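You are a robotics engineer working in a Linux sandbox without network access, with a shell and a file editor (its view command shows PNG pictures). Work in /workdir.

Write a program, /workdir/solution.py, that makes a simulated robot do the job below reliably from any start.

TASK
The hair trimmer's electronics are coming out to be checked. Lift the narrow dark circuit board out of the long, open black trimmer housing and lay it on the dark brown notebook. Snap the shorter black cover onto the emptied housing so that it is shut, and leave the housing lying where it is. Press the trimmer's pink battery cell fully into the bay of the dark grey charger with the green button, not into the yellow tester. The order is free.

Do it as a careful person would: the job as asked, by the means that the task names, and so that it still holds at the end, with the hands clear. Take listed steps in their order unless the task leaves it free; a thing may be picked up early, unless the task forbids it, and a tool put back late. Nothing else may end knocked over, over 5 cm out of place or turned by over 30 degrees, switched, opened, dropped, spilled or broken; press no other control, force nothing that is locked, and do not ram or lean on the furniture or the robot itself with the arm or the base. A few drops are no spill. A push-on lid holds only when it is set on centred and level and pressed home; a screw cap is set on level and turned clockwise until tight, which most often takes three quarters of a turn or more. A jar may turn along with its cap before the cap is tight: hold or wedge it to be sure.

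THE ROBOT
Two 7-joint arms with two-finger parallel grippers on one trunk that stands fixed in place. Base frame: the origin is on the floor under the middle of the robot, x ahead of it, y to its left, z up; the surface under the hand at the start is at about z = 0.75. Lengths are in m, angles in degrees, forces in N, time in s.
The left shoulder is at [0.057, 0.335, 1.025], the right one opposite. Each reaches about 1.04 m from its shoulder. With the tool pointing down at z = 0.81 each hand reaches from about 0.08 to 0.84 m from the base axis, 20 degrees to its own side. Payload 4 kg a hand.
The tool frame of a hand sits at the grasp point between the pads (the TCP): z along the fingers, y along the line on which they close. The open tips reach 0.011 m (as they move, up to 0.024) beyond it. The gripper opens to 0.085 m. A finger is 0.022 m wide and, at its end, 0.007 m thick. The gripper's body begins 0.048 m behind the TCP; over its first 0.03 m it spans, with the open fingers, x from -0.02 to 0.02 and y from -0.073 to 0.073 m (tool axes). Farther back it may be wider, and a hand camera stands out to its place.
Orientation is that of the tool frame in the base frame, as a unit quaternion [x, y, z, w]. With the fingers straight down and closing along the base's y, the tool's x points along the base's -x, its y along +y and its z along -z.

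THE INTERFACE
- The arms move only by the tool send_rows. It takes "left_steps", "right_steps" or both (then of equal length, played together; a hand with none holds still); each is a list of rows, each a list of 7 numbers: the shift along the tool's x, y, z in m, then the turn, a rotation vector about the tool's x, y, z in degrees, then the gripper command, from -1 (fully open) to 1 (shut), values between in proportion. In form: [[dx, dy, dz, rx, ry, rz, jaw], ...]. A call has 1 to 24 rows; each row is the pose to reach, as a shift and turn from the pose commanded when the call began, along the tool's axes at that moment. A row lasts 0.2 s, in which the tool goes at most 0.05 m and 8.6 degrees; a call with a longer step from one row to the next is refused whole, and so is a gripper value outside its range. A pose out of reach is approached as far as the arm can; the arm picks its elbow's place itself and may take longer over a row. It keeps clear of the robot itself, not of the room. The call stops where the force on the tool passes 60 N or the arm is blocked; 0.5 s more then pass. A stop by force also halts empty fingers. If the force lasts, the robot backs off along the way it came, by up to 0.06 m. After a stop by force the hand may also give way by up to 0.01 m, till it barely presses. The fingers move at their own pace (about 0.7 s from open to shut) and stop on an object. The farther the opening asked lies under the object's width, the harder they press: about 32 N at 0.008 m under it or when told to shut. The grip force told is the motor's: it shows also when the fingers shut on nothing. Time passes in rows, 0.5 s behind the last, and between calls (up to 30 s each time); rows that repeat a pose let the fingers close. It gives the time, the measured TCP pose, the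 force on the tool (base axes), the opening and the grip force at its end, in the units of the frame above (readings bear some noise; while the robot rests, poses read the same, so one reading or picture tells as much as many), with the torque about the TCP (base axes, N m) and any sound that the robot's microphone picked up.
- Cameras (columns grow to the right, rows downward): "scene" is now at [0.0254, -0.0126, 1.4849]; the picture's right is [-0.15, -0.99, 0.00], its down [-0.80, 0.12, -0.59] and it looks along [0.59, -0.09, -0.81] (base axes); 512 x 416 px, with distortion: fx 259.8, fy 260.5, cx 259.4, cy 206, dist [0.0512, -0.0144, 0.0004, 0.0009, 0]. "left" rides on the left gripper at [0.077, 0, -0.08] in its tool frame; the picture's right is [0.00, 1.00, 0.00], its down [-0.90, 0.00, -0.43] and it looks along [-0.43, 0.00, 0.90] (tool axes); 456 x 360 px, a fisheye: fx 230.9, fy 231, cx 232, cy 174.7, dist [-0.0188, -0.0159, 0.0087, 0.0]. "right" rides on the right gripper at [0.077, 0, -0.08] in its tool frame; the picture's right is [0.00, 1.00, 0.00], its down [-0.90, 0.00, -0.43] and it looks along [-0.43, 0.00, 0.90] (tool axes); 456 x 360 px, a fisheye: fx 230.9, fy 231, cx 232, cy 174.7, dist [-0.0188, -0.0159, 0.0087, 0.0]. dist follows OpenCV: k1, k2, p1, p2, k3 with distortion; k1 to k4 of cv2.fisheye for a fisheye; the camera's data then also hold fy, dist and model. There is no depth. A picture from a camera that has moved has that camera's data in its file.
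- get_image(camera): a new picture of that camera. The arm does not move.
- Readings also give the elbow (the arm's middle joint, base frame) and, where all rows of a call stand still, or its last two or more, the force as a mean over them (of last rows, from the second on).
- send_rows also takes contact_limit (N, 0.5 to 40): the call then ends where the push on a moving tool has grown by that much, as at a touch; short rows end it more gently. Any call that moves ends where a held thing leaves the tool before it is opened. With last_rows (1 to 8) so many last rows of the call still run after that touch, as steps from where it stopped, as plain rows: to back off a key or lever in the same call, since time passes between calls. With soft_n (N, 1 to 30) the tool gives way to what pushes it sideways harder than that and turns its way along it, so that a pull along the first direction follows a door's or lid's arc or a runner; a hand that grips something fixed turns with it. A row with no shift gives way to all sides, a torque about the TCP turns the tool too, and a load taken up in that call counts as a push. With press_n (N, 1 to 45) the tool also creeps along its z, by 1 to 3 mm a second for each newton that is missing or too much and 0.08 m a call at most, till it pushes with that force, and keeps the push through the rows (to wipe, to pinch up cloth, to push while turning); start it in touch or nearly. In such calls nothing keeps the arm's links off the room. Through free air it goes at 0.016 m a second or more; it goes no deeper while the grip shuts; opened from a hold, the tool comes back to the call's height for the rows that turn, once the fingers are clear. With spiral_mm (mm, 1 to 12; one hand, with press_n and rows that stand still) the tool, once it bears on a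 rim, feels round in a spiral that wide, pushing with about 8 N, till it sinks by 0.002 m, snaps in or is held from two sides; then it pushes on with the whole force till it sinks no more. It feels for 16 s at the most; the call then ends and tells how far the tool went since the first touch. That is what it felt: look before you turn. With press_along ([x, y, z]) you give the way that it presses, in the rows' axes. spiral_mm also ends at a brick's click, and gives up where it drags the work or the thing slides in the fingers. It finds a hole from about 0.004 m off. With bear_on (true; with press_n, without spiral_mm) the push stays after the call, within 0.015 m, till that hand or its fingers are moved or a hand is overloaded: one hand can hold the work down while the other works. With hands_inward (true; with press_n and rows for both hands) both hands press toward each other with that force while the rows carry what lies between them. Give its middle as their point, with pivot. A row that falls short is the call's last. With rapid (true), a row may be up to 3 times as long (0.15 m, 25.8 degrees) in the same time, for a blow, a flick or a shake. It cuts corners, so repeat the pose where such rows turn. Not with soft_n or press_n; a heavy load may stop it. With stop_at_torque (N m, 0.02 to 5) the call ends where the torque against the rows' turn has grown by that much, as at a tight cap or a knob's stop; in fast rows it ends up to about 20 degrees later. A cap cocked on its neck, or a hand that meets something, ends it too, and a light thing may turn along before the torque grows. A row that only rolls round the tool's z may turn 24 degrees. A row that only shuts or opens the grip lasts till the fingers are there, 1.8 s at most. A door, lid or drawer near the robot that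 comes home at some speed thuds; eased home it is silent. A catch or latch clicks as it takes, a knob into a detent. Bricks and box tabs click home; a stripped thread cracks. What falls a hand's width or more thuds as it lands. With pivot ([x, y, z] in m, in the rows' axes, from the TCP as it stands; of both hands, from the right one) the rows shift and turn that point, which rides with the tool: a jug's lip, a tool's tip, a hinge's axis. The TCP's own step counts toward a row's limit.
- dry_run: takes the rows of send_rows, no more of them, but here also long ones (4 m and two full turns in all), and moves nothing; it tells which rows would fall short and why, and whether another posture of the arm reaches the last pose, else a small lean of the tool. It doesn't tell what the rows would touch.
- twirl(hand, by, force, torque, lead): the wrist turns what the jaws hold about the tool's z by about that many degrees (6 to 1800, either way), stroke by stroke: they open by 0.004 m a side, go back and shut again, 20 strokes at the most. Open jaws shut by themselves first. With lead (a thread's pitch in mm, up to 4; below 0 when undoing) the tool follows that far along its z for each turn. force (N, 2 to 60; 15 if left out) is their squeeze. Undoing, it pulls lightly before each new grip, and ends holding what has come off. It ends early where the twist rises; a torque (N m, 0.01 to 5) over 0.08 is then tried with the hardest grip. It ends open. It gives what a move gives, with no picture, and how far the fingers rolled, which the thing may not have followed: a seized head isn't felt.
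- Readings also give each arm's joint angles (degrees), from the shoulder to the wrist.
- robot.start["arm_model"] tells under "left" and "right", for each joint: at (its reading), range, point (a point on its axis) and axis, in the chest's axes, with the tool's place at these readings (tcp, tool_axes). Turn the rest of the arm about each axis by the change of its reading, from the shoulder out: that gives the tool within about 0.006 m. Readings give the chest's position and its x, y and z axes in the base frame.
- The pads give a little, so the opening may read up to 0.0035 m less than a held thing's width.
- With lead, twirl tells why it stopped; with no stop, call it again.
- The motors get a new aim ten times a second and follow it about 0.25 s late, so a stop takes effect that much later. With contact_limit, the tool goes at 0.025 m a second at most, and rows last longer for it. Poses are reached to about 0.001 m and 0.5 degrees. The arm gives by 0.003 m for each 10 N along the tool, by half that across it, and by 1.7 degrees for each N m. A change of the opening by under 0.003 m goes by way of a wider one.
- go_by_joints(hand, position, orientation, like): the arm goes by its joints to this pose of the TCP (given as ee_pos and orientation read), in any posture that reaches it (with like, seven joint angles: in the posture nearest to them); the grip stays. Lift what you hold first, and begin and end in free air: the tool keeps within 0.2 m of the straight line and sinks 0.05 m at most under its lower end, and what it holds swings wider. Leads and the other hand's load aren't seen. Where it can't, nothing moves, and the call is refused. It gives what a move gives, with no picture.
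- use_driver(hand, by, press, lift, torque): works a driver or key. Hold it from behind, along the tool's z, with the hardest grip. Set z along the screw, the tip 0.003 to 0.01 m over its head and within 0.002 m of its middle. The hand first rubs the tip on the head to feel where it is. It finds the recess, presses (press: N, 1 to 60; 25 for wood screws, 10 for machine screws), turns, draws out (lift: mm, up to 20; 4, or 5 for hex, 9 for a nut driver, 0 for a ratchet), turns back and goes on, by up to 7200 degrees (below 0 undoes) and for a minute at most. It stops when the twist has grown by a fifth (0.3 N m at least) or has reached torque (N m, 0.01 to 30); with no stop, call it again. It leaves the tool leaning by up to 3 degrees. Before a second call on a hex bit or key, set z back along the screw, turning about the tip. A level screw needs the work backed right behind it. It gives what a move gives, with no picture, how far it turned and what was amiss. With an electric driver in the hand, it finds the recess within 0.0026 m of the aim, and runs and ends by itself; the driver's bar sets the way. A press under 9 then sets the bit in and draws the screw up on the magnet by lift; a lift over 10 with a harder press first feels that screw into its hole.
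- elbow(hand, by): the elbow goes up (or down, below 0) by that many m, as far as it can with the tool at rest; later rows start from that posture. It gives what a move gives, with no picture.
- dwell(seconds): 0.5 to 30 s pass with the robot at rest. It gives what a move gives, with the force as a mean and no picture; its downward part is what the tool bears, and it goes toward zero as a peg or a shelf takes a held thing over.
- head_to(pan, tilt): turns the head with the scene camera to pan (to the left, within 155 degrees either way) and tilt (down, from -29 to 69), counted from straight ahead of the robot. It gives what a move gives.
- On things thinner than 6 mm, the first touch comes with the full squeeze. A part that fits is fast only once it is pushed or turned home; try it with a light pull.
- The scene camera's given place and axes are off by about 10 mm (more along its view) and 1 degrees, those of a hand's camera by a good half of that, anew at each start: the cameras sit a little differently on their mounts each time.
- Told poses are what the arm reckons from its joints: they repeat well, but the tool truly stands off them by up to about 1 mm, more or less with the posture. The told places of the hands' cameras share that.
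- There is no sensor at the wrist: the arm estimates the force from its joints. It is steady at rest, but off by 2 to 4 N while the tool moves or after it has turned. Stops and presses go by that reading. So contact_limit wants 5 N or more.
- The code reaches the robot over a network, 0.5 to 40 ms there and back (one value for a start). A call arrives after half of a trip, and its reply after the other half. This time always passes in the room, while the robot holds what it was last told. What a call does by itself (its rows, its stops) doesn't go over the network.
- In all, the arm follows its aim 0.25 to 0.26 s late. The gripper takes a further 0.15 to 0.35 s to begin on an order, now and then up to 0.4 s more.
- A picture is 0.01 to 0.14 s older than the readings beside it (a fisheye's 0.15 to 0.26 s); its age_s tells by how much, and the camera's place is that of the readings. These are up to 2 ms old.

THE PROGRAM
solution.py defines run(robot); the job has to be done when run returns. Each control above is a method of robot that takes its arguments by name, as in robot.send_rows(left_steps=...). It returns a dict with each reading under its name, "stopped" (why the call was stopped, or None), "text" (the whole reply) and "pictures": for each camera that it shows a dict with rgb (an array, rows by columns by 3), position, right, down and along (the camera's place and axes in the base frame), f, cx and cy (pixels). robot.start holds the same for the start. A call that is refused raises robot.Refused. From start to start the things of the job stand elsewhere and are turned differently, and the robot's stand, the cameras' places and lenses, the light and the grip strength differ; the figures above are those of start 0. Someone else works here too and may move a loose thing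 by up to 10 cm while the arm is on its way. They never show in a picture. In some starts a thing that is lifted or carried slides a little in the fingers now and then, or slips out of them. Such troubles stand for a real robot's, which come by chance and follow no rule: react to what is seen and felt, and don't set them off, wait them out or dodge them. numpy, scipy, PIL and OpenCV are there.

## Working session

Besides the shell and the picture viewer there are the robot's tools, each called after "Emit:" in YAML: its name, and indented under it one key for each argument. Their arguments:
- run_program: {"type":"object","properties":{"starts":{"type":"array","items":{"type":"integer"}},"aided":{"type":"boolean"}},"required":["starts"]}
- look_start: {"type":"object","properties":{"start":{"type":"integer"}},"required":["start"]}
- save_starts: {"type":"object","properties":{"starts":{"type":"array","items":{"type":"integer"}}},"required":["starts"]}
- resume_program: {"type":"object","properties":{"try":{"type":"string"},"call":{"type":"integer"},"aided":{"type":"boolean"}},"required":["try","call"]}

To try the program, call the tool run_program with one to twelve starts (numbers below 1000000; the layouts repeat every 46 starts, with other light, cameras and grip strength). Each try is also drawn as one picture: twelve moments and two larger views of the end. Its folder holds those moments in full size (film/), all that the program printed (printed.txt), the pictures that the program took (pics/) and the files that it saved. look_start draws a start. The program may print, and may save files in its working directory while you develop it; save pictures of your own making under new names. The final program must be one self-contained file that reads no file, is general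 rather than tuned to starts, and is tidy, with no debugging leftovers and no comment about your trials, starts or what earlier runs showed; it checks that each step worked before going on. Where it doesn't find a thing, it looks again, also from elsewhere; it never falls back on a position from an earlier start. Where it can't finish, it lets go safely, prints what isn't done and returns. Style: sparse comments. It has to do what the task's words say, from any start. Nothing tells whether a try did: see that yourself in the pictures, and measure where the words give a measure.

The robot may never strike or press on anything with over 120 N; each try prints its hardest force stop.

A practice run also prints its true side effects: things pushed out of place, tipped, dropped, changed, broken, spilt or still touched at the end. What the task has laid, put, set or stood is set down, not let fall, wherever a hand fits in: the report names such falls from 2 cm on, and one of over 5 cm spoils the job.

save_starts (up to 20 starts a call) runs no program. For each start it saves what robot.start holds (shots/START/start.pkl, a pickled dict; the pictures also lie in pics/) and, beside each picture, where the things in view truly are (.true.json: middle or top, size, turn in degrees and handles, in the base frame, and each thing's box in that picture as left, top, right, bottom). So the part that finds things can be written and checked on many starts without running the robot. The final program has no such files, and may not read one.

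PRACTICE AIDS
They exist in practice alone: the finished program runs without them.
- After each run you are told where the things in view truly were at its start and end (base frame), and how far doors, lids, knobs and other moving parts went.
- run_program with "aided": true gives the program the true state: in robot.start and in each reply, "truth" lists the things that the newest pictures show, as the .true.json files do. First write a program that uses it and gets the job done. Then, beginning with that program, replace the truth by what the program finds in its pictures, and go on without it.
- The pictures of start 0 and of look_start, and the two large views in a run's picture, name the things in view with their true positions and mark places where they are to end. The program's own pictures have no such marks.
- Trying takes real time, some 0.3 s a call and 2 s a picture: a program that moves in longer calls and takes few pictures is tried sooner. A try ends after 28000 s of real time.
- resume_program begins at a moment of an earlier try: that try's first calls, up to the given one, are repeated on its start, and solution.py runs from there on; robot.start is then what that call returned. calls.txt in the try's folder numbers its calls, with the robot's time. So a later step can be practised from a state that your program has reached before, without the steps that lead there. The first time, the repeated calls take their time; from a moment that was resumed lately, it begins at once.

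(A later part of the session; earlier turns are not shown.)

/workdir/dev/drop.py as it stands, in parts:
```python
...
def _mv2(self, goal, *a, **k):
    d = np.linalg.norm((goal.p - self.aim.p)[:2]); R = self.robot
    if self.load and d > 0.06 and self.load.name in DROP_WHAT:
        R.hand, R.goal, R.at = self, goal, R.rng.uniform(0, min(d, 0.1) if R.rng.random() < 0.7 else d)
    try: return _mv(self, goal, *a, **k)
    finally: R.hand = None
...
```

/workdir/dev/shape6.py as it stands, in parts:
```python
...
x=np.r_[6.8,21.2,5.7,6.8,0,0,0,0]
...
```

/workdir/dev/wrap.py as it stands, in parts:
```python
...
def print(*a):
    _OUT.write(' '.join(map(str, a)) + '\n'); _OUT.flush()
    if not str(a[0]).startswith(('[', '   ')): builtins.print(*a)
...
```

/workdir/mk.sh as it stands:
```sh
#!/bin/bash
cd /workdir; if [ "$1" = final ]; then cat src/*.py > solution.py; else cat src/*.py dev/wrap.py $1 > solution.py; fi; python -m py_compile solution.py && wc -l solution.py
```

```bash
cd /workdir; for s in 1029 1018 1025 1030 1031 1032; do echo == $s; grep -E "grip cell|press short|misfit|Setback|still_there" runs/057_start$s/log.txt | cut -c1-230; done; cd dev; python - <<'E'
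import cv2,numpy as np
a=[cv2.imread(f'/workdir/runs/057_start{s}/film.png') for s in (1029,1031)]
print(a[0].shape)
h=a[0].shape[0]
cv2.imwrite('a.png',np.vstack([x[int(h*0.58):] for x in a]))
E
```

```text
== 1029
[86 v17]    grip cell (0.7 -1.0 20.9) r[-0.1, -0.6, 179.9] m1.00 w0.0132
[89 v18]    grip cell (1.2 -0.6 21.0) r[0.3, -0.6, 179.9] m1.00 w0.0132
[107 v18] press short -0.0 heard ''  816.3:-0 815.5:-0 814.4:2 811.6:1 811.3:2 809.6:2 808.2:1 806.4:2 805.9:3 804.7:4 804.5:6 804.4:9 804.4:11 804.3:13 804.3:15 804.3:16 804.2:19
[109 v19]    grip cell (0.9 -0.8 20.9) r[0.3, -0.6, 179.8] m1.00 w0.0132
[132 v20] press short -3.7 heard ''  821.1:-0 818.9:-0 817.9:-0 816.6:-0 814.6:-0 813.6:0 811.7:0 811.4:2 811.2:4 811.1:6 810.9:8 810.9:10 810.9:13 810.9:15 810.8:18
   misfit cell 0.4 0.5 (-0.1 0.4 0.4) r[0.0, -0.2, -0.1]
Setback: the cover slipped out of the fingers.
[312 v51] press short 0.3 heard 'heard: snap'  794.9:1 793.5:2 793.2:6 793.1:8 793.0:10 793.0:12 792.8:16 791.8:17 791.8:21
   misfit cover 0.2 1.0 (0.2 -0.1 0.9) r[-0.1, -0.0, 0.1]
== 1018
[86 v16]    grip cell (0.3 0.3 20.5) r[-0.1, 0.0, 180.0] m0.92 w0.0136
[89 v17]    grip cell (0.4 -0.0 20.5) r[0.2, -0.0, -180.0] m0.92 w0.0136
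[105 v17] press short 1.0 heard ''  814.2:3 813.2:5 813.2:6 808.7:-2 807.1:1 806.2:3 805.8:5 805.6:4 803.9:6 803.9:8 803.9:10 803.8:12 803.8:14 803.8:17
[107 v18]    grip cell (0.1 0.3 20.5) r[-0.0, -0.0, -179.9] m0.96 w0.0136
[130 v19] press short -2.1 heard ''  818.8:-1 817.4:-1 816.3:-2 814.2:0 813.2:-0 811.8:-1 810.9:3 810.8:4 810.7:7 810.7:8 810.7:12 810.7:13 810.8:16 810.8:17 810.8:20
   misfit cell 1.3 0.0 (-0.0 -1.2 0.0) r[-0.0, -0.0, 0.4]
[287 v48] press short -0.2 heard 'heard: snap'  792.8:0 790.7:2 790.5:4 790.4:7 790.2:10 790.0:12 789.9:13 788.8:15 788.8:16 788.4:20
   misfit cover 1.7 1.4 (-0.5 -1.4 1.3) r[-0.3, -0.1, 0.4]
== 1025
[88 v17]    grip cell (-0.7 -0.4 20.0) r[0.1, -0.3, 179.8] m0.92 w0.0136
[91 v18]    grip cell (-0.7 -0.6 20.2) r[0.5, -0.3, 179.8] m0.91 w0.0136
[107 v18] press short 0.8 heard ''  815.0:-0 813.7:1 813.3:2 812.4:3 808.4:-0 808.0:2 806.2:2 805.0:3 804.5:4 804.0:6 803.9:9 803.9:10 803.8:14 803.8:15 803.8:18
[109 v19]    grip cell (-1.4 -0.5 20.3) r[0.9, -0.3, 179.7] m0.91 w0.0136
[131 v20] press short -3.2 heard ''  820.7:-0 818.5:-1 817.5:-1 815.5:0 814.7:0 812.5:1 812.3:2 810.9:3 810.8:6 810.8:8 810.7:9 810.7:12 810.7:14 810.6:17
   misfit cell 1.0 0.3 (-0.2 -1.0 0.3) r[0.0, -0.0, 0.0]
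[277 v45] press short 0.3 heard 'heard: snap'  792.5:-1 790.8:0 790.6:4 790.3:5 790.3:7 790.1:9 789.0:10 788.7:14 788.6:16 788.5:21
   misfit cover 0.3 1.9 (-0.2 0.1 1.3) r[0.1, 0.7, -0.2]
== 1030
[91 v17]    grip cell (-1.4 0.2 20.4) r[0.4, -0.3, -179.9] m0.92 w0.014
[94 v18]    grip cell (-1.5 0.4 20.3) r[0.6, -0.3, -179.9] m0.92 w0.014
[111 v18] press short -0.0 heard ''  814.5:1 813.8:2 813.0:3 809.4:-0 809.4:2 808.4:2 806.2:3 805.0:2 803.9:2 803.8:6 803.7:8 803.7:10 803.6:12 803.6:15 803.6:17
[113 v19]    grip cell (-1.4 0.4 20.2) r[0.8, -0.3, -179.9] m0.92 w0.014
[136 v20] press short -3.5 heard ''  821.1:-0 818.7:-0 817.9:-1 815.7:-1 814.7:-1 812.6:-2 812.3:-0 811.2:2 811.1:3 810.9:7 810.8:8 810.7:12 810.8:13 810.7:16 810.5:17
   misfit cell 0.1 1.2 (-0.1 -0.1 1.1) r[-0.0, 0.1, 0.1]
[280 v45] press short 1.7 heard ''  792.3:1 791.4:3 791.3:5 790.9:9 790.7:11 790.6:14 790.4:18 790.3:20 790.2:23 790.3:27
[296 v46] press short 0.1 heard 'heard: snap'  791.7:-1 791.2:0 790.8:3 790.5:6 790.0:8 789.2:10 789.0:12 788.6:13 788.5:18 788.4:20
   misfit cover 0.2 1.5 (-0.0 0.1 1.2) r[-0.1, 0.3, -0.1]
== 1031
[89 v17]    grip cell (0.2 -0.5 20.3) r[0.0, -0.1, 0.0] m1.00 w0.0137
[92 v18]    grip cell (0.2 -0.2 20.3) r[0.0, -0.1, 0.0] m0.84 w0.0137
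[109 v18] press short 1.2 heard ''  816.9:-2 816.3:0 814.0:0 812.4:0 811.0:-0 809.6:0 808.3:1 806.9:1 806.9:5 807.7:7 807.7:8 807.6:12 807.4:14 807.4:15 807.3:18
[111 v19]    grip cell (0.1 -0.6 20.2) r[0.0, -0.2, 0.1] m1.00 w0.0137
[136 v20] press short -3.2 heard ''  822.9:0 820.6:0 819.6:1 817.4:1 816.4:1 815.3:1 813.9:2 813.5:4 813.3:5 813.1:8 813.0:8 812.9:13 812.8:14 812.8:16 812.8:19
   misfit cell 0.8 1.9 (-0.2 -0.7 1.9) r[-0.0, -0.1, 0.1]
Setback: the cover slipped out of the fingers.
[316 v51] press short 1.1 heard 'heard: snap'  792.6:0 791.2:2 790.8:3 790.8:6 790.7:9 789.8:12 789.8:14 789.7:19
   misfit cover 0.5 1.9 (0.3 -0.1 1.6) r[0.1, -0.4, 0.3]
== 1032
[84 v17]    grip cell (1.5 0.2 20.4) r[-0.2, -0.0, 180.0] m1.00 w0.014
[87 v18]    grip cell (1.5 0.1 20.4) r[0.4, 0.0, -180.0] m1.00 w0.014
[106 v18] press short -4.4 heard ''  819.5:0 817.6:1 816.7:2 816.3:3 813.8:1 812.0:1 811.0:2 809.2:3 808.7:4 808.5:6 808.1:8 807.5:10 807.0:12 806.4:13 805.8:14 805.2:16 804.5:18
[108 v19]    grip cell (1.3 -0.2 20.4) r[0.2, 0.0, -179.9] m1.00 w0.014
[133 v20] press short -3.5 heard ''  823.8:2 821.2:1 820.3:2 819.1:2 817.2:2 816.8:3 815.8:5 815.2:6 815.0:9 814.8:11 814.7:13 814.4:16 814.0:18 813.7:19
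   misfit cell 1.1 1.9 (-0.1 -1.1 1.8) r[0.0, -0.2, -0.1]
[277 v45] press short 0.7 heard 'heard: snap'  791.1:-0 790.9:2 790.6:4 790.4:8 790.0:9 789.2:11 788.9:13 788.4:15 788.4:18
   misfit cover 0.9 1.5 (0.6 0.6 1.4) r[-0.1, -0.1, 0.4]
(1000, 1280, 3)
```

View /workdir/dev/a.png

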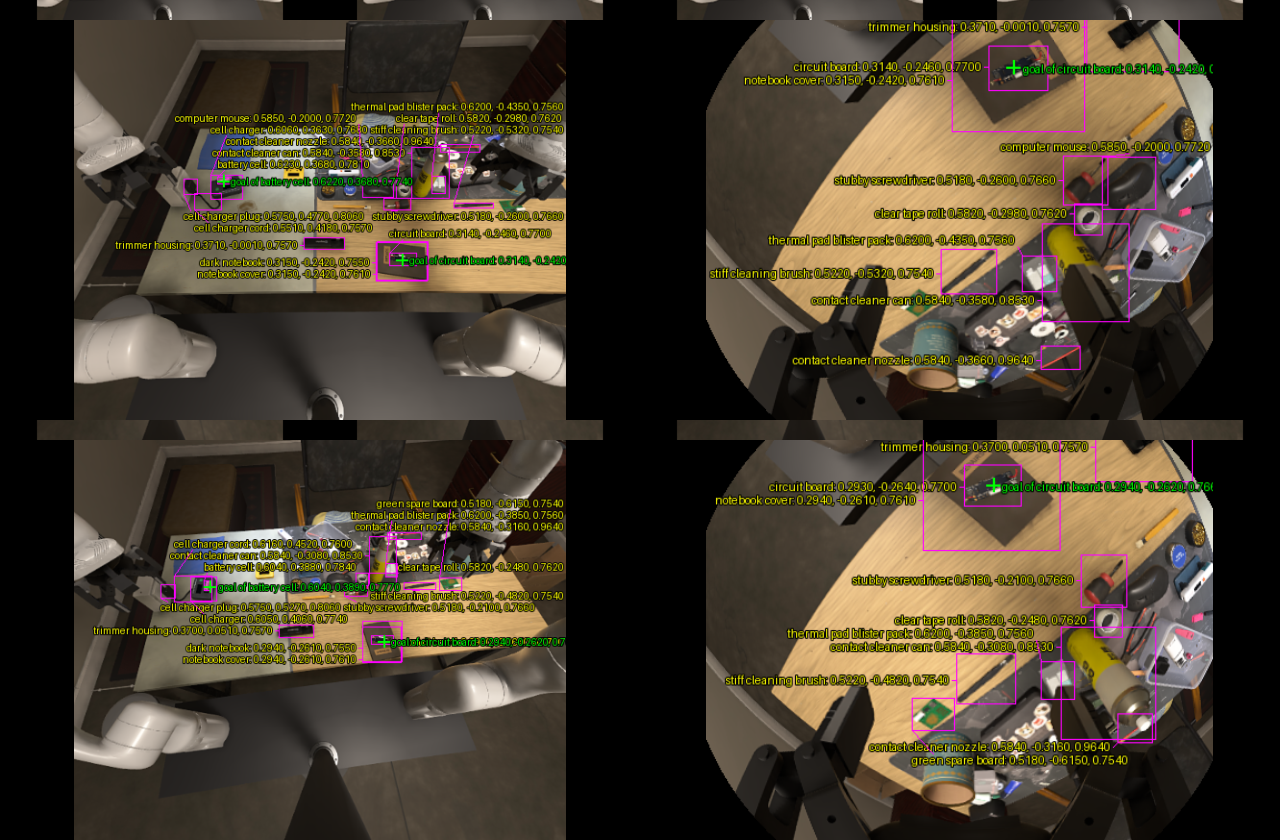

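```bash
cd /workdir; sed -e "s/DROP_SEED, DROP_WHAT = .*/DROP_SEED, DROP_WHAT = 3, ('cell', 'cover')/" -e "s/R.rng.uniform(0, min(d, 0.1) if R.rng.random() < 0.7 else d)/R.rng.uniform(0, 0.012 if self.load.name == 'cover' else 0.03)/" dev/drop.py > dev/drop2.py; grep -n "uniform\|DROP_SEED," dev/drop2.py; ./mk.sh dev/drop2.py
```

```text
3:DROP_SEED, DROP_WHAT = 3, ('cell', 'cover')
26:        R.hand, R.goal, R.at = self, goal, R.rng.uniform(0, 0.012 if self.load.name == 'cover' else 0.03)
1302 solution.py
```

Emit:
run_program:
  starts: [1018,1019,1020,1021,1022,1024]

```text
start 1018: the program ran to its end; ended at 640 s after 410 calls; force stops 0; side effects: none; picture: runs/058_start1018/film.png
truly, at the start (base frame, m): circuit board middle [0.42, 0.072, 0.76], turned 90.0 degrees; dark notebook middle [0.339, -0.198, 0.755], turned 107.0 degrees; trimmer housing middle [0.42, 0.051, 0.757], turned 90.0 degrees; battery cell middle [0.497, -0.01, 0.757], turned 7.0 degrees; cell charger bay top [0.675, 0.336, 0.774], turned -22.0 degrees; cell charger cord middle [0.604, 0.434, 0.758]; cell charger middle [0.669, 0.32, 0.768], turned -22.0 degrees; cell charger plug middle [0.625, 0.527, 0.806], turned 0.0 degrees; contact cleaner nozzle middle [0.634, -0.316, 0.964], slid to -0.0 (shut 0.0, open 0.003); trimmer cover middle [0.37, 0.201, 0.758], turned 90.0 degrees; circuit board spring contact middle [0.417, 0.053, 0.759], slid to -0.0006 (shut -0.001, open 0.002); flux brush middle [0.568, -0.053, 0.754], turned -92.0 degrees; trimmer power button middle [0.368, 0.172, 0.761], slid to -0.0 (shut 0.0, open 0.001); flux tin lid middle [0.634, -0.048, 0.768], turned 90.0 degrees; notebook cover middle [0.339, -0.198, 0.761], turned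 to -0.0 degrees (shut 0.0, open 178.0); flux tin middle [0.634, -0.048, 0.761], turned 90.0 degrees
truly, at the end (base frame, m): circuit board middle [0.34, -0.201, 0.77], turned 80.0 degrees; dark notebook middle [0.339, -0.198, 0.755], turned 107.0 degrees; trimmer housing middle [0.421, 0.052, 0.757], turned 91.0 degrees; battery cell middle [0.675, 0.337, 0.781], turned -21.0 degrees; cell charger bay top [0.675, 0.337, 0.774], turned -21.0 degrees; contact cleaner nozzle middle [0.634, -0.316, 0.964], slid to -0.0 (shut 0.0, open 0.003); notebook cover middle [0.339, -0.198, 0.761], turned to -0.0 degrees (shut 0.0, open 178.0); contact cleaner can middle [0.634, -0.308, 0.853], turned 90.0 degrees; stiff cleaning brush middle [0.572, -0.482, 0.754], turned 93.0 degrees; cell charger cord middle [0.603, 0.434, 0.758]; cell charger plug middle [0.625, 0.527, 0.806], turned 0.0 degrees; stubby screwdriver middle [0.568, -0.21, 0.766], turned 95.0 degrees; clear tape roll middle [0.632, -0.248, 0.762], turned 90.0 degrees; trimmer cover middle [0.42, 0.074, 0.768], turned 91.0 degrees; cell charger middle [0.669, 0.322, 0.768], turned -21.0 degrees; thermal pad blister pack middle [0.67, -0.385, 0.756], turned 78.0 degrees
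truly, parts that move: contact cleaner nozzle slides from 0 (shut) to 3 (open) mm: -0 at the start, -0 to -0 on the way, -0 at the end; circuit board spring contact slides from -1 (shut) to 2 (open) mm: -0.6 at the start, -0.6 to -0.6 on the way, -0.6 at the end; trimmer power button slides from 0 (shut) to 1 (open) mm: -0 at the start, -0 to -0 on the way, -0 at the end; notebook cover turns from 0 (shut) to 178 (open) degrees: -0 at the start, -0 to -0 on the way, -0 at the end; motor spring clip slides from -1 (shut) to 1 (open) mm: -0.6 at the start, -0.6 to -0.6 on the way, -0.6 at the end; charger button slides from 0 (shut) to 1 (open) mm: -0 at the start, -0 to -0 on the way, -0 at the end; soldering iron button slides from 0 (shut) to 1 (open) mm: -0 at the start, -0 to -0 on the way, -0 at the end; cell charger spring contact slides from -1 (shut) to 2 (open) mm: -0.6 at the start, -0.6 to -0.1 on the way, -0.1 at the end
Setback: the cell slipped out of the fingers.
Setback: the cover slipped out of the fingers.
All three steps are done.

start 1019: the program ran to its end; ended at 715 s after 444 calls; force stops 0; side effects: none; picture: runs/058_start1019/film.png
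truly, at the start (base frame, m): circuit board middle [0.37, -0.028, 0.76], turned 90.0 degrees; dark notebook middle [0.307, -0.333, 0.755], turned -94.0 degrees; trimmer housing middle [0.37, -0.049, 0.757], turned 90.0 degrees; battery cell middle [0.418, 0.055, 0.757], turned -162.0 degrees; cell charger bay top [0.599, 0.292, 0.776], turned 172.0 degrees; contact cleaner nozzle middle [0.584, -0.416, 0.964], slid to -0.0 (shut 0.0, open 0.003); flux tin lid middle [0.584, -0.148, 0.768], turned 90.0 degrees; computer mouse middle [0.585, -0.25, 0.772], turned 174.0 degrees; flux brush middle [0.518, -0.153, 0.754], turned -92.0 degrees; flux tin middle [0.584, -0.148, 0.761], turned 90.0 degrees; cordless soldering iron middle [0.654, -0.1, 0.784], turned 90.0 degrees; stubby screwdriver middle [0.518, -0.31, 0.766], turned 95.0 degrees; contact cleaner can middle [0.584, -0.408, 0.853], turned 90.0 degrees; brass wool pot middle [0.584, -0.068, 0.766], turned 90.0 degrees; soldering iron stand middle [0.654, -0.128, 0.77], turned 90.0 degrees; clear tape roll middle [0.582, -0.348, 0.762], turned 90.0 degrees
truly, at the end (base frame, m): circuit board middle [0.306, -0.337, 0.77], turned 55.0 degrees; dark notebook middle [0.307, -0.333, 0.755], turned -94.0 degrees; trimmer housing middle [0.371, -0.05, 0.757], turned 91.0 degrees; battery cell middle [0.568, 0.261, 0.783], turned 180.0 degrees; cell charger bay top [0.568, 0.263, 0.776], turned 180.0 degrees; contact cleaner nozzle middle [0.584, -0.416, 0.964], slid to -0.0 (shut 0.0, open 0.003); notebook cover middle [0.307, -0.333, 0.761], turned to -0.0 degrees (shut 0.0, open 178.0); contact cleaner can middle [0.584, -0.408, 0.853], turned 90.0 degrees; cell charger plug middle [0.575, 0.427, 0.806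], turned 0.0 degrees; stubby screwdriver middle [0.518, -0.31, 0.766], turned 95.0 degrees; cell charger middle [0.568, 0.281, 0.774], turned 180.0 degrees; clear tape roll middle [0.582, -0.348, 0.762], turned 90.0 degrees; cell charger cord middle [0.594, 0.339, 0.759]; computer mouse middle [0.585, -0.25, 0.772], turned 174.0 degrees; stiff cleaning brush middle [0.522, -0.582, 0.754], turned 93.0 degrees; flux brush middle [0.518, -0.153, 0.754], turned -92.0 degrees
truly, parts that move: contact cleaner nozzle slides from 0 (shut) to 3 (open) mm: -0 at the start, -0 to -0 on the way, -0 at the end; notebook cover turns from 0 (shut) to 178 (open) degrees: -0 at the start, -0 to -0 on the way, -0 at the end; trimmer power button slides from 0 (shut) to 1 (open) mm: -0 at the start, -0 to -0 on the way, -0 at the end; charger button slides from 0 (shut) to 1 (open) mm: -0 at the start, -0 to -0 on the way, -0 at the end; motor spring clip slides from -1 (shut) to 1 (open) mm: -0.6 at the start, -0.6 to -0.6 on the way, -0.6 at the end; circuit board spring contact slides from -1 (shut) to 2 (open) mm: -0.6 at the start, -0.6 to -0.6 on the way, -0.6 at the end; soldering iron button slides from 0 (shut) to 1 (open) mm: -0 at the start, -0 to -0 on the way, -0 at the end; cell tester spring contact slides from -1 (shut) to 2 (open) mm: -0.6 at the start, -0.6 to -0.6 on the way, -0.6 at the end
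Setback: the cell slipped out of the fingers.
Setback: the charger does not look the same from all sides.
Setback: the cover slipped out of the fingers.
All three steps are done.

start 1020: the program ran to its end; ended at 673 s after 422 calls; force stops 0; side effects: none; picture: runs/058_start1020/film.png
truly, at the start (base frame, m): circuit board middle [0.37, 0.072, 0.76], turned 90.0 degrees; dark notebook middle [0.283, -0.276, 0.755], turned 179.0 degrees; trimmer housing middle [0.37, 0.051, 0.757], turned 90.0 degrees; battery cell middle [0.446, 0.128, 0.757], turned -121.0 degrees; cell charger bay top [0.589, 0.387, 0.774], turned 12.0 degrees; flux brush middle [0.518, -0.053, 0.754], turned -92.0 degrees; cell charger middle [0.592, 0.37, 0.768], turned 12.0 degrees; flux tin lid middle [0.584, -0.048, 0.768], turned 90.0 degrees; cell charger plug middle [0.575, 0.527, 0.806], turned 0.0 degrees; cell charger cord middle [0.533, 0.439, 0.757]; flux tin middle [0.584, -0.048, 0.761], turned 90.0 degrees; circuit board spring contact middle [0.367, 0.053, 0.759], slid to -0.0006 (shut -0.001, open 0.002); brass wool pot middle [0.584, 0.032, 0.766], turned 90.0 degrees; computer mouse middle [0.585, -0.15, 0.772], turned 174.0 degrees; contact cleaner nozzle middle [0.584, -0.316, 0.964], slid to -0.0 (shut 0.0, open 0.003); cordless soldering iron middle [0.654, 0.0, 0.784], turned 90.0 degrees
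truly, at the end (base frame, m): circuit board middle [0.282, -0.279, 0.77], turned 70.0 degrees; dark notebook middle [0.283, -0.276, 0.755], turned 180.0 degrees; trimmer housing middle [0.373, 0.054, 0.757], turned 91.0 degrees; battery cell middle [0.586, 0.386, 0.781], turned 11.0 degrees; cell charger bay top [0.586, 0.387, 0.774], turned 11.0 degrees; contact cleaner nozzle middle [0.584, -0.316, 0.964], slid to -0.0 (shut 0.0, open 0.003); contact cleaner can middle [0.584, -0.308, 0.853], turned 90.0 degrees; notebook cover middle [0.283, -0.276, 0.761], turned to -0.0 degrees (shut 0.0, open 178.0); charger button middle [0.562, 0.352, 0.775], slid to -0.0 (shut 0.0, open 0.001); cell charger cord middle [0.532, 0.44, 0.757]; stiff cleaning brush middle [0.522, -0.482, 0.754], turned 93.0 degrees; cell charger plug middle [0.575, 0.527, 0.806], turned 0.0 degrees; stubby screwdriver middle [0.518, -0.21, 0.766], turned 95.0 degrees; cell charger middle [0.589, 0.37, 0.768], turned 11.0 degrees; clear tape roll middle [0.582, -0.248, 0.762], turned 90.0 degrees; thermal pad blister pack middle [0.62, -0.385, 0.756], turned 78.0 degrees
truly, parts that move: circuit board spring contact slides from -1 (shut) to 2 (open) mm: -0.6 at the start, -0.6 to -0.6 on the way, -0.6 at the end; contact cleaner nozzle slides from 0 (shut) to 3 (open) mm: -0 at the start, -0 to -0 on the way, -0 at the end; notebook cover turns from 0 (shut) to 178 (open) degrees: -0 at the start, -0 to -0 on the way, -0 at the end; trimmer power button slides from 0 (shut) to 1 (open) mm: -0 at the start, -0 to 0.7 on the way, -0 at the end; motor spring clip slides from -1 (shut) to 1 (open) mm: -0.6 at the start, -0.6 to -0.6 on the way, -0.6 at the end; soldering iron button slides from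 0 (shut) to 1 (open) mm: -0 at the start, -0 to -0 on the way, -0 at the end; charger button slides from 0 (shut) to 1 (open) mm: -0 at the start, -0 to -0 on the way, -0 at the end; cell charger spring contact slides from -1 (shut) to 2 (open) mm: -0.6 at the start, -0.6 to 0.2 on the way, -0.1 at the end
Setback: the cell slipped out of the fingers.
Setback: the cell slipped out of the fingers.
Setback: the cover slipped out of the fingers.
All three steps are done.

start 1021: the program ran to its end; ended at 742 s after 453 calls; force stops 0; side effects: cell pink was not pressed home; picture: runs/058_start1021/film.png
truly, at the start (base frame, m): circuit board middle [0.47, 0.022, 0.76], turned 90.0 degrees; dark notebook middle [0.409, -0.304, 0.755], turned -136.0 degrees; trimmer housing middle [0.47, 0.001, 0.757], turned 90.0 degrees; battery cell middle [0.485, 0.113, 0.757], turned -115.0 degrees; cell charger bay top [0.682, 0.295, 0.774], turned -21.0 degrees; flux brush middle [0.618, -0.103, 0.754], turned -92.0 degrees; flux tin lid middle [0.684, -0.098, 0.768], turned 90.0 degrees; contact cleaner nozzle middle [0.684, -0.366, 0.964], slid to -0.0 (shut 0.0, open 0.003); flux tin middle [0.684, -0.098, 0.761], turned 90.0 degrees; computer mouse middle [0.685, -0.2, 0.772], turned 174.0 degrees; stubby screwdriver middle [0.618, -0.26, 0.766], turned 95.0 degrees; brass wool pot middle [0.684, -0.018, 0.766], turned 90.0 degrees; trimmer cover middle [0.42, 0.151, 0.758], turned 90.0 degrees; cordless soldering iron middle [0.754, -0.05, 0.784], turned 90.0 degrees; contact cleaner can middle [0.684, -0.358, 0.853], turned 90.0 degrees; notebook cover middle [0.409, -0.304, 0.761], turned to -0.0 degrees (shut 0.0, open 178.0)
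truly, at the end (base frame, m): circuit board middle [0.408, -0.307, 0.77], turned 60.0 degrees; dark notebook middle [0.409, -0.304, 0.755], turned -136.0 degrees; trimmer housing middle [0.475, 0.003, 0.757], turned 88.0 degrees; battery cell middle [0.656, 0.287, 0.781], turned 164.0 degrees; cell charger bay top [0.682, 0.295, 0.774], turned -22.0 degrees; notebook cover middle [0.409, -0.304, 0.761], turned to -0.0 degrees (shut 0.0, open 178.0); contact cleaner nozzle middle [0.684, -0.366, 0.964], slid to -0.0 (shut 0.0, open 0.003); contact cleaner can middle [0.684, -0.358, 0.853], turned 90.0 degrees; cell charger cord middle [0.635, 0.391, 0.758]; stubby screwdriver middle [0.618, -0.26, 0.766], turned 95.0 degrees; cell charger plug middle [0.675, 0.477, 0.806], turned 0.0 degrees; stiff cleaning brush middle [0.622, -0.532, 0.754], turned 93.0 degrees; clear tape roll middle [0.682, -0.298, 0.762], turned 90.0 degrees; cell charger middle [0.676, 0.279, 0.768], turned -22.0 degrees
truly, parts that move: contact cleaner nozzle slides from 0 (shut) to 3 (open) mm: -0 at the start, -0 to -0 on the way, -0 at the end; notebook cover turns from 0 (shut) to 178 (open) degrees: -0 at the start, -0 to -0 on the way, -0 at the end; trimmer power button slides from 0 (shut) to 1 (open) mm: -0 at the start, -0 to -0 on the way, -0 at the end; motor spring clip slides from -1 (shut) to 1 (open) mm: -0.6 at the start, -0.6 to -0.6 on the way, -0.6 at the end; circuit board spring contact slides from -1 (shut) to 2 (open) mm: -0.6 at the start, -0.6 to -0.6 on the way, -0.6 at the end; charger button slides from 0 (shut) to 1 (open) mm: -0 at the start, -0 to -0 on the way, -0 at the end; soldering iron button slides from 0 (shut) to 1 (open) mm: -0 at the start, -0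 to -0 on the way, -0 at the end; cell tester spring contact slides from -1 (shut) to 2 (open) mm: -0.6 at the start, -0.6 to -0.6 on the way, -0.6 at the end
Setback: the cell slipped out of the fingers.
Setback: the fingers met something at the cell.
Setback: the fingers met something at the cell.
Setback: the fingers met something at the cell.
Setback: the fingers met something at the cell.
Setback: the fingers met something at the cell.
Setback: the cover slipped out of the fingers.
Not done: the cell is not in the charger.

start 1022: the program ran to its end; ended at 758 s after 468 calls; force stops 0; side effects: none; picture: runs/058_start1022/film.png
truly, at the start (base frame, m): circuit board middle [0.42, 0.072, 0.76], turned 90.0 degrees; dark notebook middle [0.418, -0.268, 0.755], turned 84.0 degrees; trimmer housing middle [0.42, 0.051, 0.757], turned 90.0 degrees; battery cell middle [0.505, 0.352, 0.757], turned 40.0 degrees; cell charger bay top [0.649, 0.392, 0.776], turned 171.0 degrees; trimmer cover middle [0.37, 0.201, 0.758], turned 90.0 degrees; trimmer power button middle [0.369, 0.172, 0.761], slid to -0.0 (shut 0.0, open 0.001); cell charger middle [0.652, 0.409, 0.771], turned 171.0 degrees; cell charger plug middle [0.625, 0.527, 0.806], turned 0.0 degrees; flux brush middle [0.568, -0.053, 0.754], turned -92.0 degrees; cell charger cord middle [0.666, 0.449, 0.759]; notebook cover middle [0.418, -0.268, 0.761], turned to -0.0 degrees (shut 0.0, open 178.0); contact cleaner nozzle middle [0.634, -0.316, 0.964], slid to -0.0 (shut 0.0, open 0.003); cell tester middle [0.725, 0.165, 0.764], turned -90.0 degrees; flux tin lid middle [0.634, -0.048, 0.768], turned 90.0 degrees; brass wool pot middle [0.634, 0.032, 0.766], turned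 90.0 degrees
truly, at the end (base frame, m): circuit board middle [0.418, -0.272, 0.77], turned 64.0 degrees; dark notebook middle [0.418, -0.268, 0.755], turned 84.0 degrees; trimmer housing middle [0.42, 0.048, 0.757], turned 90.0 degrees; battery cell middle [0.651, 0.39, 0.783], turned 171.0 degrees; cell charger bay top [0.652, 0.389, 0.777], turned 171.0 degrees; contact cleaner nozzle middle [0.634, -0.316, 0.964], slid to -0.0 (shut 0.0, open 0.003); notebook cover middle [0.418, -0.268, 0.761], turned to -0.0 degrees (shut 0.0, open 178.0); contact cleaner can middle [0.634, -0.308, 0.853], turned 90.0 degrees; stiff cleaning brush middle [0.572, -0.482, 0.754], turned 93.0 degrees; cell charger plug middle [0.625, 0.527, 0.806], turned 0.0 degrees; stubby screwdriver middle [0.568, -0.21, 0.766], turned 95.0 degrees; cell charger middle [0.655, 0.406, 0.772], turned 171.0 degrees; clear tape roll middle [0.632, -0.248, 0.762], turned 90.0 degrees; trimmer cover middle [0.42, 0.07, 0.768], turned 90.0 degrees; cell charger cord middle [0.666, 0.45, 0.758]; thermal pad blister pack middle [0.67, -0.385, 0.756], turned 78.0 degrees
truly, parts that move: trimmer power button slides from 0 (shut) to 1 (open) mm: -0 at the start, -0 to -0 on the way, -0 at the end; notebook cover turns from 0 (shut) to 178 (open) degrees: -0 at the start, -0 to -0 on the way, -0 at the end; contact cleaner nozzle slides from 0 (shut) to 3 (open) mm: -0 at the start, -0 to -0 on the way, -0 at the end; motor spring clip slides from -1 (shut) to 1 (open) mm: -0.6 at the start, -0.6 to -0.6 on the way, -0.6 at the end; circuit board spring contact slides from -1 (shut) to 2 (open) mm: -0.6 at the start, -0.6 to -0.6 on the way, -0.6 at the end; charger button slides from 0 (shut)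 to 1 (open) mm: -0 at the start, -0 to -0 on the way, -0 at the end; cell tester spring contact slides from -1 (shut) to 2 (open) mm: -0.6 at the start, -0.6 to -0.6 on the way, -0.6 at the end; cell charger spring contact slides from -1 (shut) to 2 (open) mm: -0.6 at the start, -0.6 to 0.2 on the way, -0.1 at the end
Setback: the cell slipped out of the fingers.
Setback: the board slipped out of the fingers.
Setback: the cover slipped out of the fingers.
All three steps are done.

start 1024: the program ran to its end; ended at 749 s after 431 calls; force stops 0; side effects: cell pink was not pressed home; picture: runs/058_start1024/film.png
truly, at the start (base frame, m): circuit board middle [0.37, 0.022, 0.76], turned 90.0 degrees; dark notebook middle [0.326, -0.296, 0.755], turned 133.0 degrees; trimmer housing middle [0.37, 0.001, 0.757], turned 90.0 degrees; battery cell middle [0.241, 0.12, 0.757], turned 64.0 degrees; cell charger bay top [0.594, 0.351, 0.775], turned 133.0 degrees; contact cleaner nozzle middle [0.584, -0.366, 0.964], slid to -0.0 (shut 0.0, open 0.003); computer mouse middle [0.585, -0.2, 0.772], turned 174.0 degrees; flux tin lid middle [0.584, -0.098, 0.768], turned 90.0 degrees; contact cleaner can middle [0.584, -0.358, 0.853], turned 90.0 degrees; flux brush middle [0.518, -0.103, 0.754], turned -92.0 degrees; flux tin middle [0.584, -0.098, 0.761], turned 90.0 degrees; stubby screwdriver middle [0.518, -0.26, 0.766], turned 95.0 degrees; cordless soldering iron middle [0.654, -0.05, 0.784], turned 90.0 degrees; brass wool pot middle [0.584, -0.018, 0.766], turned 90.0 degrees; clear tape roll middle [0.582, -0.298, 0.762], turned 90.0 degrees; soldering iron stand middle [0.654, -0.078, 0.77], turned 90.0 degrees
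truly, at the end (base frame, m): circuit board middle [0.325, -0.299, 0.77], turned 62.0 degrees; dark notebook middle [0.326, -0.296, 0.755], turned 133.0 degrees; trimmer housing middle [0.369, 0.0, 0.757], turned 90.0 degrees; battery cell middle [0.335, 0.197, 0.757], turned 118.0 degrees; cell charger bay top [0.594, 0.351, 0.775], turned 133.0 degrees; contact cleaner nozzle middle [0.584, -0.366, 0.964], slid to -0.0 (shut 0.0, open 0.003); contact cleaner can middle [0.584, -0.358, 0.853], turned 90.0 degrees; notebook cover middle [0.326, -0.296, 0.761], turned to -0.0 degrees (shut 0.0, open 178.0); cell charger plug middle [0.575, 0.477, 0.806], turned 0.0 degrees; stubby screwdriver middle [0.518, -0.26, 0.766], turned 95.0 degrees; cell charger cord middle [0.583, 0.391, 0.757]; stiff cleaning brush middle [0.522, -0.532, 0.754], turned 93.0 degrees; clear tape roll middle [0.582, -0.298, 0.762], turned 90.0 degrees; cell charger middle [0.606, 0.362, 0.769], turned 133.0 degrees; thermal pad blister pack middle [0.62, -0.435, 0.756], turned 78.0 degrees; computer mouse middle [0.585, -0.2, 0.772], turned 174.0 degrees
truly, parts that move: contact cleaner nozzle slides from 0 (shut) to 3 (open) mm: -0 at the start, -0 to -0 on the way, -0 at the end; notebook cover turns from 0 (shut) to 178 (open) degrees: -0 at the start, -0 to -0 on the way, -0 at the end; trimmer power button slides from 0 (shut) to 1 (open) mm: -0 at the start, -0 to -0 on the way, -0 at the end; motor spring clip slides from -1 (shut) to 1 (open) mm: -0.6 at the start, -0.6 to -0.6 on the way, -0.6 at the end; circuit board spring contact slides from -1 (shut) to 2 (open) mm: -0.6 at the start, -0.6 to -0.6 on the way, -0.6 at the end; soldering iron button slides from 0 (shut) to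 1 (open) mm: -0 at the start, -0 to -0 on the way, -0 at the end; charger button slides from 0 (shut) to 1 (open) mm: -0 at the start, -0 to -0 on the way, -0 at the end; cell tester spring contact slides from -1 (shut) to 2 (open) mm: -0.6 at the start, -0.6 to -0.6 on the way, -0.6 at the end
Setback: the cell slipped out of the fingers.
Setback: the cell does not look the same from all sides.
Setback: the cell has been moved.
Setback: the cell does not look the same from all sides.
Setback: the cell does not look the same from all sides.
Setback: the cell does not look the same from all sides.
Setback: the cover slipped out of the fingers.
Not done: the cell is not in the charger.
```

```bash
cd /workdir; awk '/DROP cell/{f=1} f' runs/058_start1021/log.txt | grep -v "park\|unwind" | cut -c1-200 | head -40; echo ======; awk '/DROP cell/{f=1} f' runs/058_start1024/log.txt | grep -v "park\|unwind" | cut -c1-200 | head -48
```

```text
[81] DROP cell 11 mm before the goal
[83 v14]    left stopped=the held thing left the tool [] at (681.5 295.3 827.6) y158.8 t0.8 j [14.0, 55.0, 25.0, 63.0, -23.0, 66.0, 32.0]
[83 v14] send FAILED the cell slipped out of the fingers
Setback: the cell slipped out of the fingers.
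[88 v15] confirm charger True from (676.3 278.4 776.8) y-21.2 t0.4 -> (676.0 278.3 777.7) y-21.1 t0.7 [0.85, 0.85, 0.64]
[96 v17]    settle charger (676.2 278.5 776.5) y-21.2 t0.6 m[0.92, 0.91] sh0.36
[100 v18] confirm cell True from (681.9 294.8 757.0) y-21.0 t0.0 -> (656.1 285.2 783.3) y164.7 t0.0 [0.94, 0.94, 0.94]
[111 v20]    settle cell (655.9 285.8 783.0) y164.7 t0.5 m[1.0, 0.85] sh0.47
[117 v21]    settle cell (655.9 286.0 783.0) y164.7 t0.8 m[1.0, 0.85, 0.87] sh0.62
[119 v21]    left stopped=stopped in row 6 (left hand): the force on the tool changed by as much as was asked; the commanded pose now lies on the row's line, as far along as the tool got [] at (656.0 
[120 v21] pick FAILED the fingers met something at the cell
Setback: the fingers met something at the cell.
[125 v22] confirm charger True from (676.2 278.5 776.5) y-21.2 t0.6 -> (675.8 278.5 777.8) y-21.1 t1.0 [0.87, 0.87, 0.64]
[133 v24]    settle charger (676.3 278.5 776.4) y-21.2 t0.5 m[0.92, 0.89] sh0.28
[137 v25] confirm cell True from (655.9 286.0 783.0) y164.7 t0.8 -> (655.7 285.6 783.6) y164.6 t0.8 [1.0, 0.95, 0.95]
[148 v27]    settle cell (656.2 286.0 783.0) y164.5 t0.9 m[1.0, 0.82] sh0.51
[154 v28]    settle cell (656.1 286.1 783.1) y164.5 t1.0 m[1.0, 0.81, 0.82] sh0.59
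[156 v28]    left stopped=stopped in row 6 (left hand): the force on the tool changed by as much as was asked; the commanded pose now lies on the row's line, as far along as the tool got [] at (655.0 
[157 v28] pick FAILED the fingers met something at the cell
Setback: the fingers met something at the cell.
[162 v29] confirm charger True from (676.3 278.5 776.4) y-21.2 t0.5 -> (675.9 278.5 778.0) y-21.2 t1.0 [0.85, 0.85, 0.69]
[170 v31]    settle charger (676.1 278.6 776.4) y-21.2 t0.6 m[0.92, 0.88] sh0.26
[174 v32] confirm cell True from (656.1 286.1 783.1) y164.5 t1.0 -> (655.8 285.8 783.4) y164.5 t1.0 [1.0, 0.95, 0.95]
[185 v34]    settle cell (655.9 285.8 783.1) y164.5 t0.9 m[1.0, 0.87] sh0.52
[191 v35]    settle cell (655.9 286.0 783.1) y164.6 t1.0 m[1.0, 0.87, 0.84] sh0.71
[193 v35]    left stopped=stopped in row 6 (left hand): the force on the tool changed by as much as was asked; the commanded pose now lies on the row's line, as far along as the tool got [] at (656.0 
[194 v35] pick FAILED the fingers met something at the cell
Setback: the fingers met something at the cell.
[199 v36] confirm charger True from (676.1 278.6 776.4) y-21.2 t0.6 -> (675.8 278.6 777.8) y-21.2 t0.9 [0.84, 0.84, 0.69]
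[207 v38]    settle charger (676.3 278.6 776.6) y-21.2 t0.6 m[0.92, 0.88] sh0.22
[211 v39] confirm cell True from (655.9 286.0 783.1) y164.6 t1.0 -> (656.1 285.7 783.2) y164.5 t1.0 [1.0, 0.95, 0.95]
[222 v41]    settle cell (656.0 285.9 783.1) y164.6 t0.8 m[1.0, 0.85] sh0.51
[228 v42]    settle cell (655.9 286.2 783.1) y164.6 t0.8 m[1.0, 0.85, 0.88] sh0.74
[230 v42]    left stopped=stopped in row 6 (left hand): the force on the tool changed by as much as was asked; the commanded pose now lies on the row's line, as far along as the tool got [] at (655.7 
[231 v42] pick FAILED the fingers met something at the cell
Setback: the fingers met something at the cell.
[236 v43] confirm charger True from (676.3 278.6 776.6) y-21.2 t0.6 -> (676.0 278.4 777.8) y-21.2 t1.0 [0.86, 0.85, 0.7]
[244 v45]    settle charger (676.2 278.6 776.6) y-21.2 t0.5 m[0.92, 0.87] sh0.20
[248 v46] confirm cell True from (655.9 286.2 783.1) y164.6 t0.8 -> (655.8 285.9 783.6) y164.4 t0.8 [1.0, 0.95, 0.95]
[259 v48]    settle cell (656.1 285.9 783.2) y164.4 t0.8 m[1.0, 0.81] sh0.48
======
[84] DROP cell 26 mm before the goal
[86 v16]    left stopped=the held thing left the tool [] at (593.0 349.8 827.8) y132.8 t0.4 j [-1.0, 43.0, 2.0, 86.0, -2.0, 51.0, 51.0]
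[86 v16] send FAILED the cell slipped out of the fingers
Setback: the cell slipped out of the fingers.
[91 v17] confirm charger True from (605.4 360.9 776.7) y132.7 t0.5 -> (604.9 360.9 777.9) y132.5 t0.5 [0.94, 0.94, 0.54]
[99 v19]    settle charger (605.4 361.1 776.9) y132.5 t0.5 m[0.97, 0.96] sh0.26
[103 v20] confirm cell False from (593.2 349.6 757.0) y132.8 t0.0 ->  [0.0, 0.0, 0.0]
[111 v22] confirm cell True from (666.2 109.6 753.6) y-90.3 t0.1 -> (660.6 111.9 774.8) y-95.3 t0.0 [0.85, 0.85, 0.74]
[122 v24] settle FAILED the cell does not look the same from all sides
Setback: the cell does not look the same from all sides.
[128 v25] confirm charger True from (605.4 361.1 776.9) y132.5 t0.5 -> (605.4 361.1 776.7) y132.5 t0.1 [0.93, 0.93, 0.49]
[136 v27]    settle charger (605.4 361.1 776.7) y132.5 t0.5 m[0.96, 0.95] sh0.28
[140 v28] confirm cell True from (660.6 111.9 774.8) y-95.3 t0.0 -> (662.8 113.1 767.3) y-94.9 t0.0 [0.84, 0.83, 0.82]
[151 v30]    settle cell (662.6 114.5 763.4) y-90.2 t0.0 m[0.48, 0.54] sh0.46
[157 v31] still_there cell NO (662.6 113.9 763.4) y95.0 t0.0 m0.46
[157 v31] pick FAILED the cell has been moved
Setback: the cell has been moved.
[162 v32] confirm charger True from (605.4 361.1 776.7) y132.5 t0.5 -> (605.2 361.0 777.7) y132.6 t0.9 [0.94, 0.94, 0.55]
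[170 v34]    settle charger (605.3 361.1 776.8) y132.5 t0.5 m[0.96, 0.96] sh0.31
[174 v35] confirm cell True from (662.6 114.5 763.4) y89.8 t0.0 -> (661.3 112.7 772.7) y85.1 t0.0 [0.85, 0.85, 0.85]
[186 v37] settle FAILED the cell does not look the same from all sides
Setback: the cell does not look the same from all sides.
[191 v38] confirm charger True from (605.3 361.1 776.8) y132.5 t0.5 -> (605.0 360.9 777.4) y132.5 t0.5 [0.94, 0.94, 0.52]
[199 v40]    settle charger (605.5 361.1 776.8) y132.5 t0.4 m[0.96, 0.96] sh0.31
[203 v41] confirm cell True from (661.3 112.7 772.7) y85.1 t0.0 -> (661.2 112.5 772.8) y85.5 t0.0 [0.85, 0.84, 0.84]
[215 v43] settle FAILED the cell does not look the same from all sides
Setback: the cell does not look the same from all sides.
[220 v44] confirm charger True from (605.5 361.1 776.8) y132.5 t0.4 -> (604.9 360.9 777.8) y132.7 t1.2 [0.95, 0.95, 0.57]
[228 v46]    settle charger (605.3 361.3 776.6) y132.5 t0.4 m[0.97, 0.96] sh0.43
[232 v47] confirm cell True from (661.2 112.5 772.8) y85.5 t0.0 -> (662.3 112.9 768.7) y-94.3 t0.0 [0.88, 0.88, 0.79]
[243 v49] settle FAILED the cell does not look the same from all sides
Setback: the cell does not look the same from all sides.
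[250 v50] confirm housing True from (369.3 0.4 751.1) y90.2 t0.0 -> (364.9 2.4 750.8) y90.5 t0.0 [1.0, 1.0, 0.89]
[276 v56] calibrate right (-2.4 2.8 1.0) r[-0.1, -0.3, 0.4] housing (368.4 0.1 751.0) y90.6 t0.0 m[0.88, 0.93, 0.68, 0.93, 0.89, 0.96] sh0.32 sw-0.12
[284 v58] confirm notebook True from (324.5 -297.7 751.7) y133.6 t0.0 -> (324.4 -296.4 751.9) y133.6 t0.0 [1.0, 0.38, 0.34]
[288 v59] confirm board True from (368.1 24.6 753.0) y90.6 t0.0 -> (367.8 24.7 753.1) y90.6 t0.2 [0.89, 0.89, 0.33]
[300 v61]    settle board (368.1 24.7 752.6) y90.6 t0.1 m[0.94, 0.92] sh0.33
[305 v62]    settle board (368.2 24.7 752.8) y90.7 t0.0 m[0.94, 0.92, 0.79] sh0.39
[309 v62] pick board w0.0484 j [39.0, 40.0, -15.0, 100.0, 15.0, 41.0, 118.0]
[313 v63]    grip board (-1.5 -0.9 32.4) r[-1.5, -1.6, 89.8] m0.86 w0.0484
[313 v63]    settle notebook (324.5 -296.0 752.2) y133.6 t0.1 m[1.0, 1.0] sh0.29
[314 v63]    right stopped=stopped in row 5 (right hand): the force on the tool changed by as much as was asked; the commanded pose now lies on the row's line, as far along as the tool got [] at (324.
[316 v63] lay_down goal (324.7 -295.0 795.7) y-26.6 t2.0
[320 v64] confirm notebook True from (324.5 -296.0 752.2) y133.6 t0.1 -> (324.3 -296.3 751.6) y133.6 t0.0 [1.0, 1.0, 0.34]
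[323 v65] confirm board True from (325.5 -297.2 762.2) y63.0 t1.7 -> (324.7 -296.4 763.0) y62.6 t1.9 [0.99, 0.97, 0.33]
[329 v66] confirm housing True from (368.4 0.1 751.0) y90.6 t0.0 -> (369.4 -0.3 751.0) y89.6 t0.0 [0.98, 0.98, 0.7]
[340 v68]    settle housing (369.0 -0.3 750.6) y90.1 t0.0 m[0.75, 0.9] sh0.33
[345 v69] confirm cover True from (313.4 145.0 754.7) y99.9 t4.8 -> (315.5 147.5 755.2) y99.4 t4.7 [1.25, 1.25, 0.41]
```

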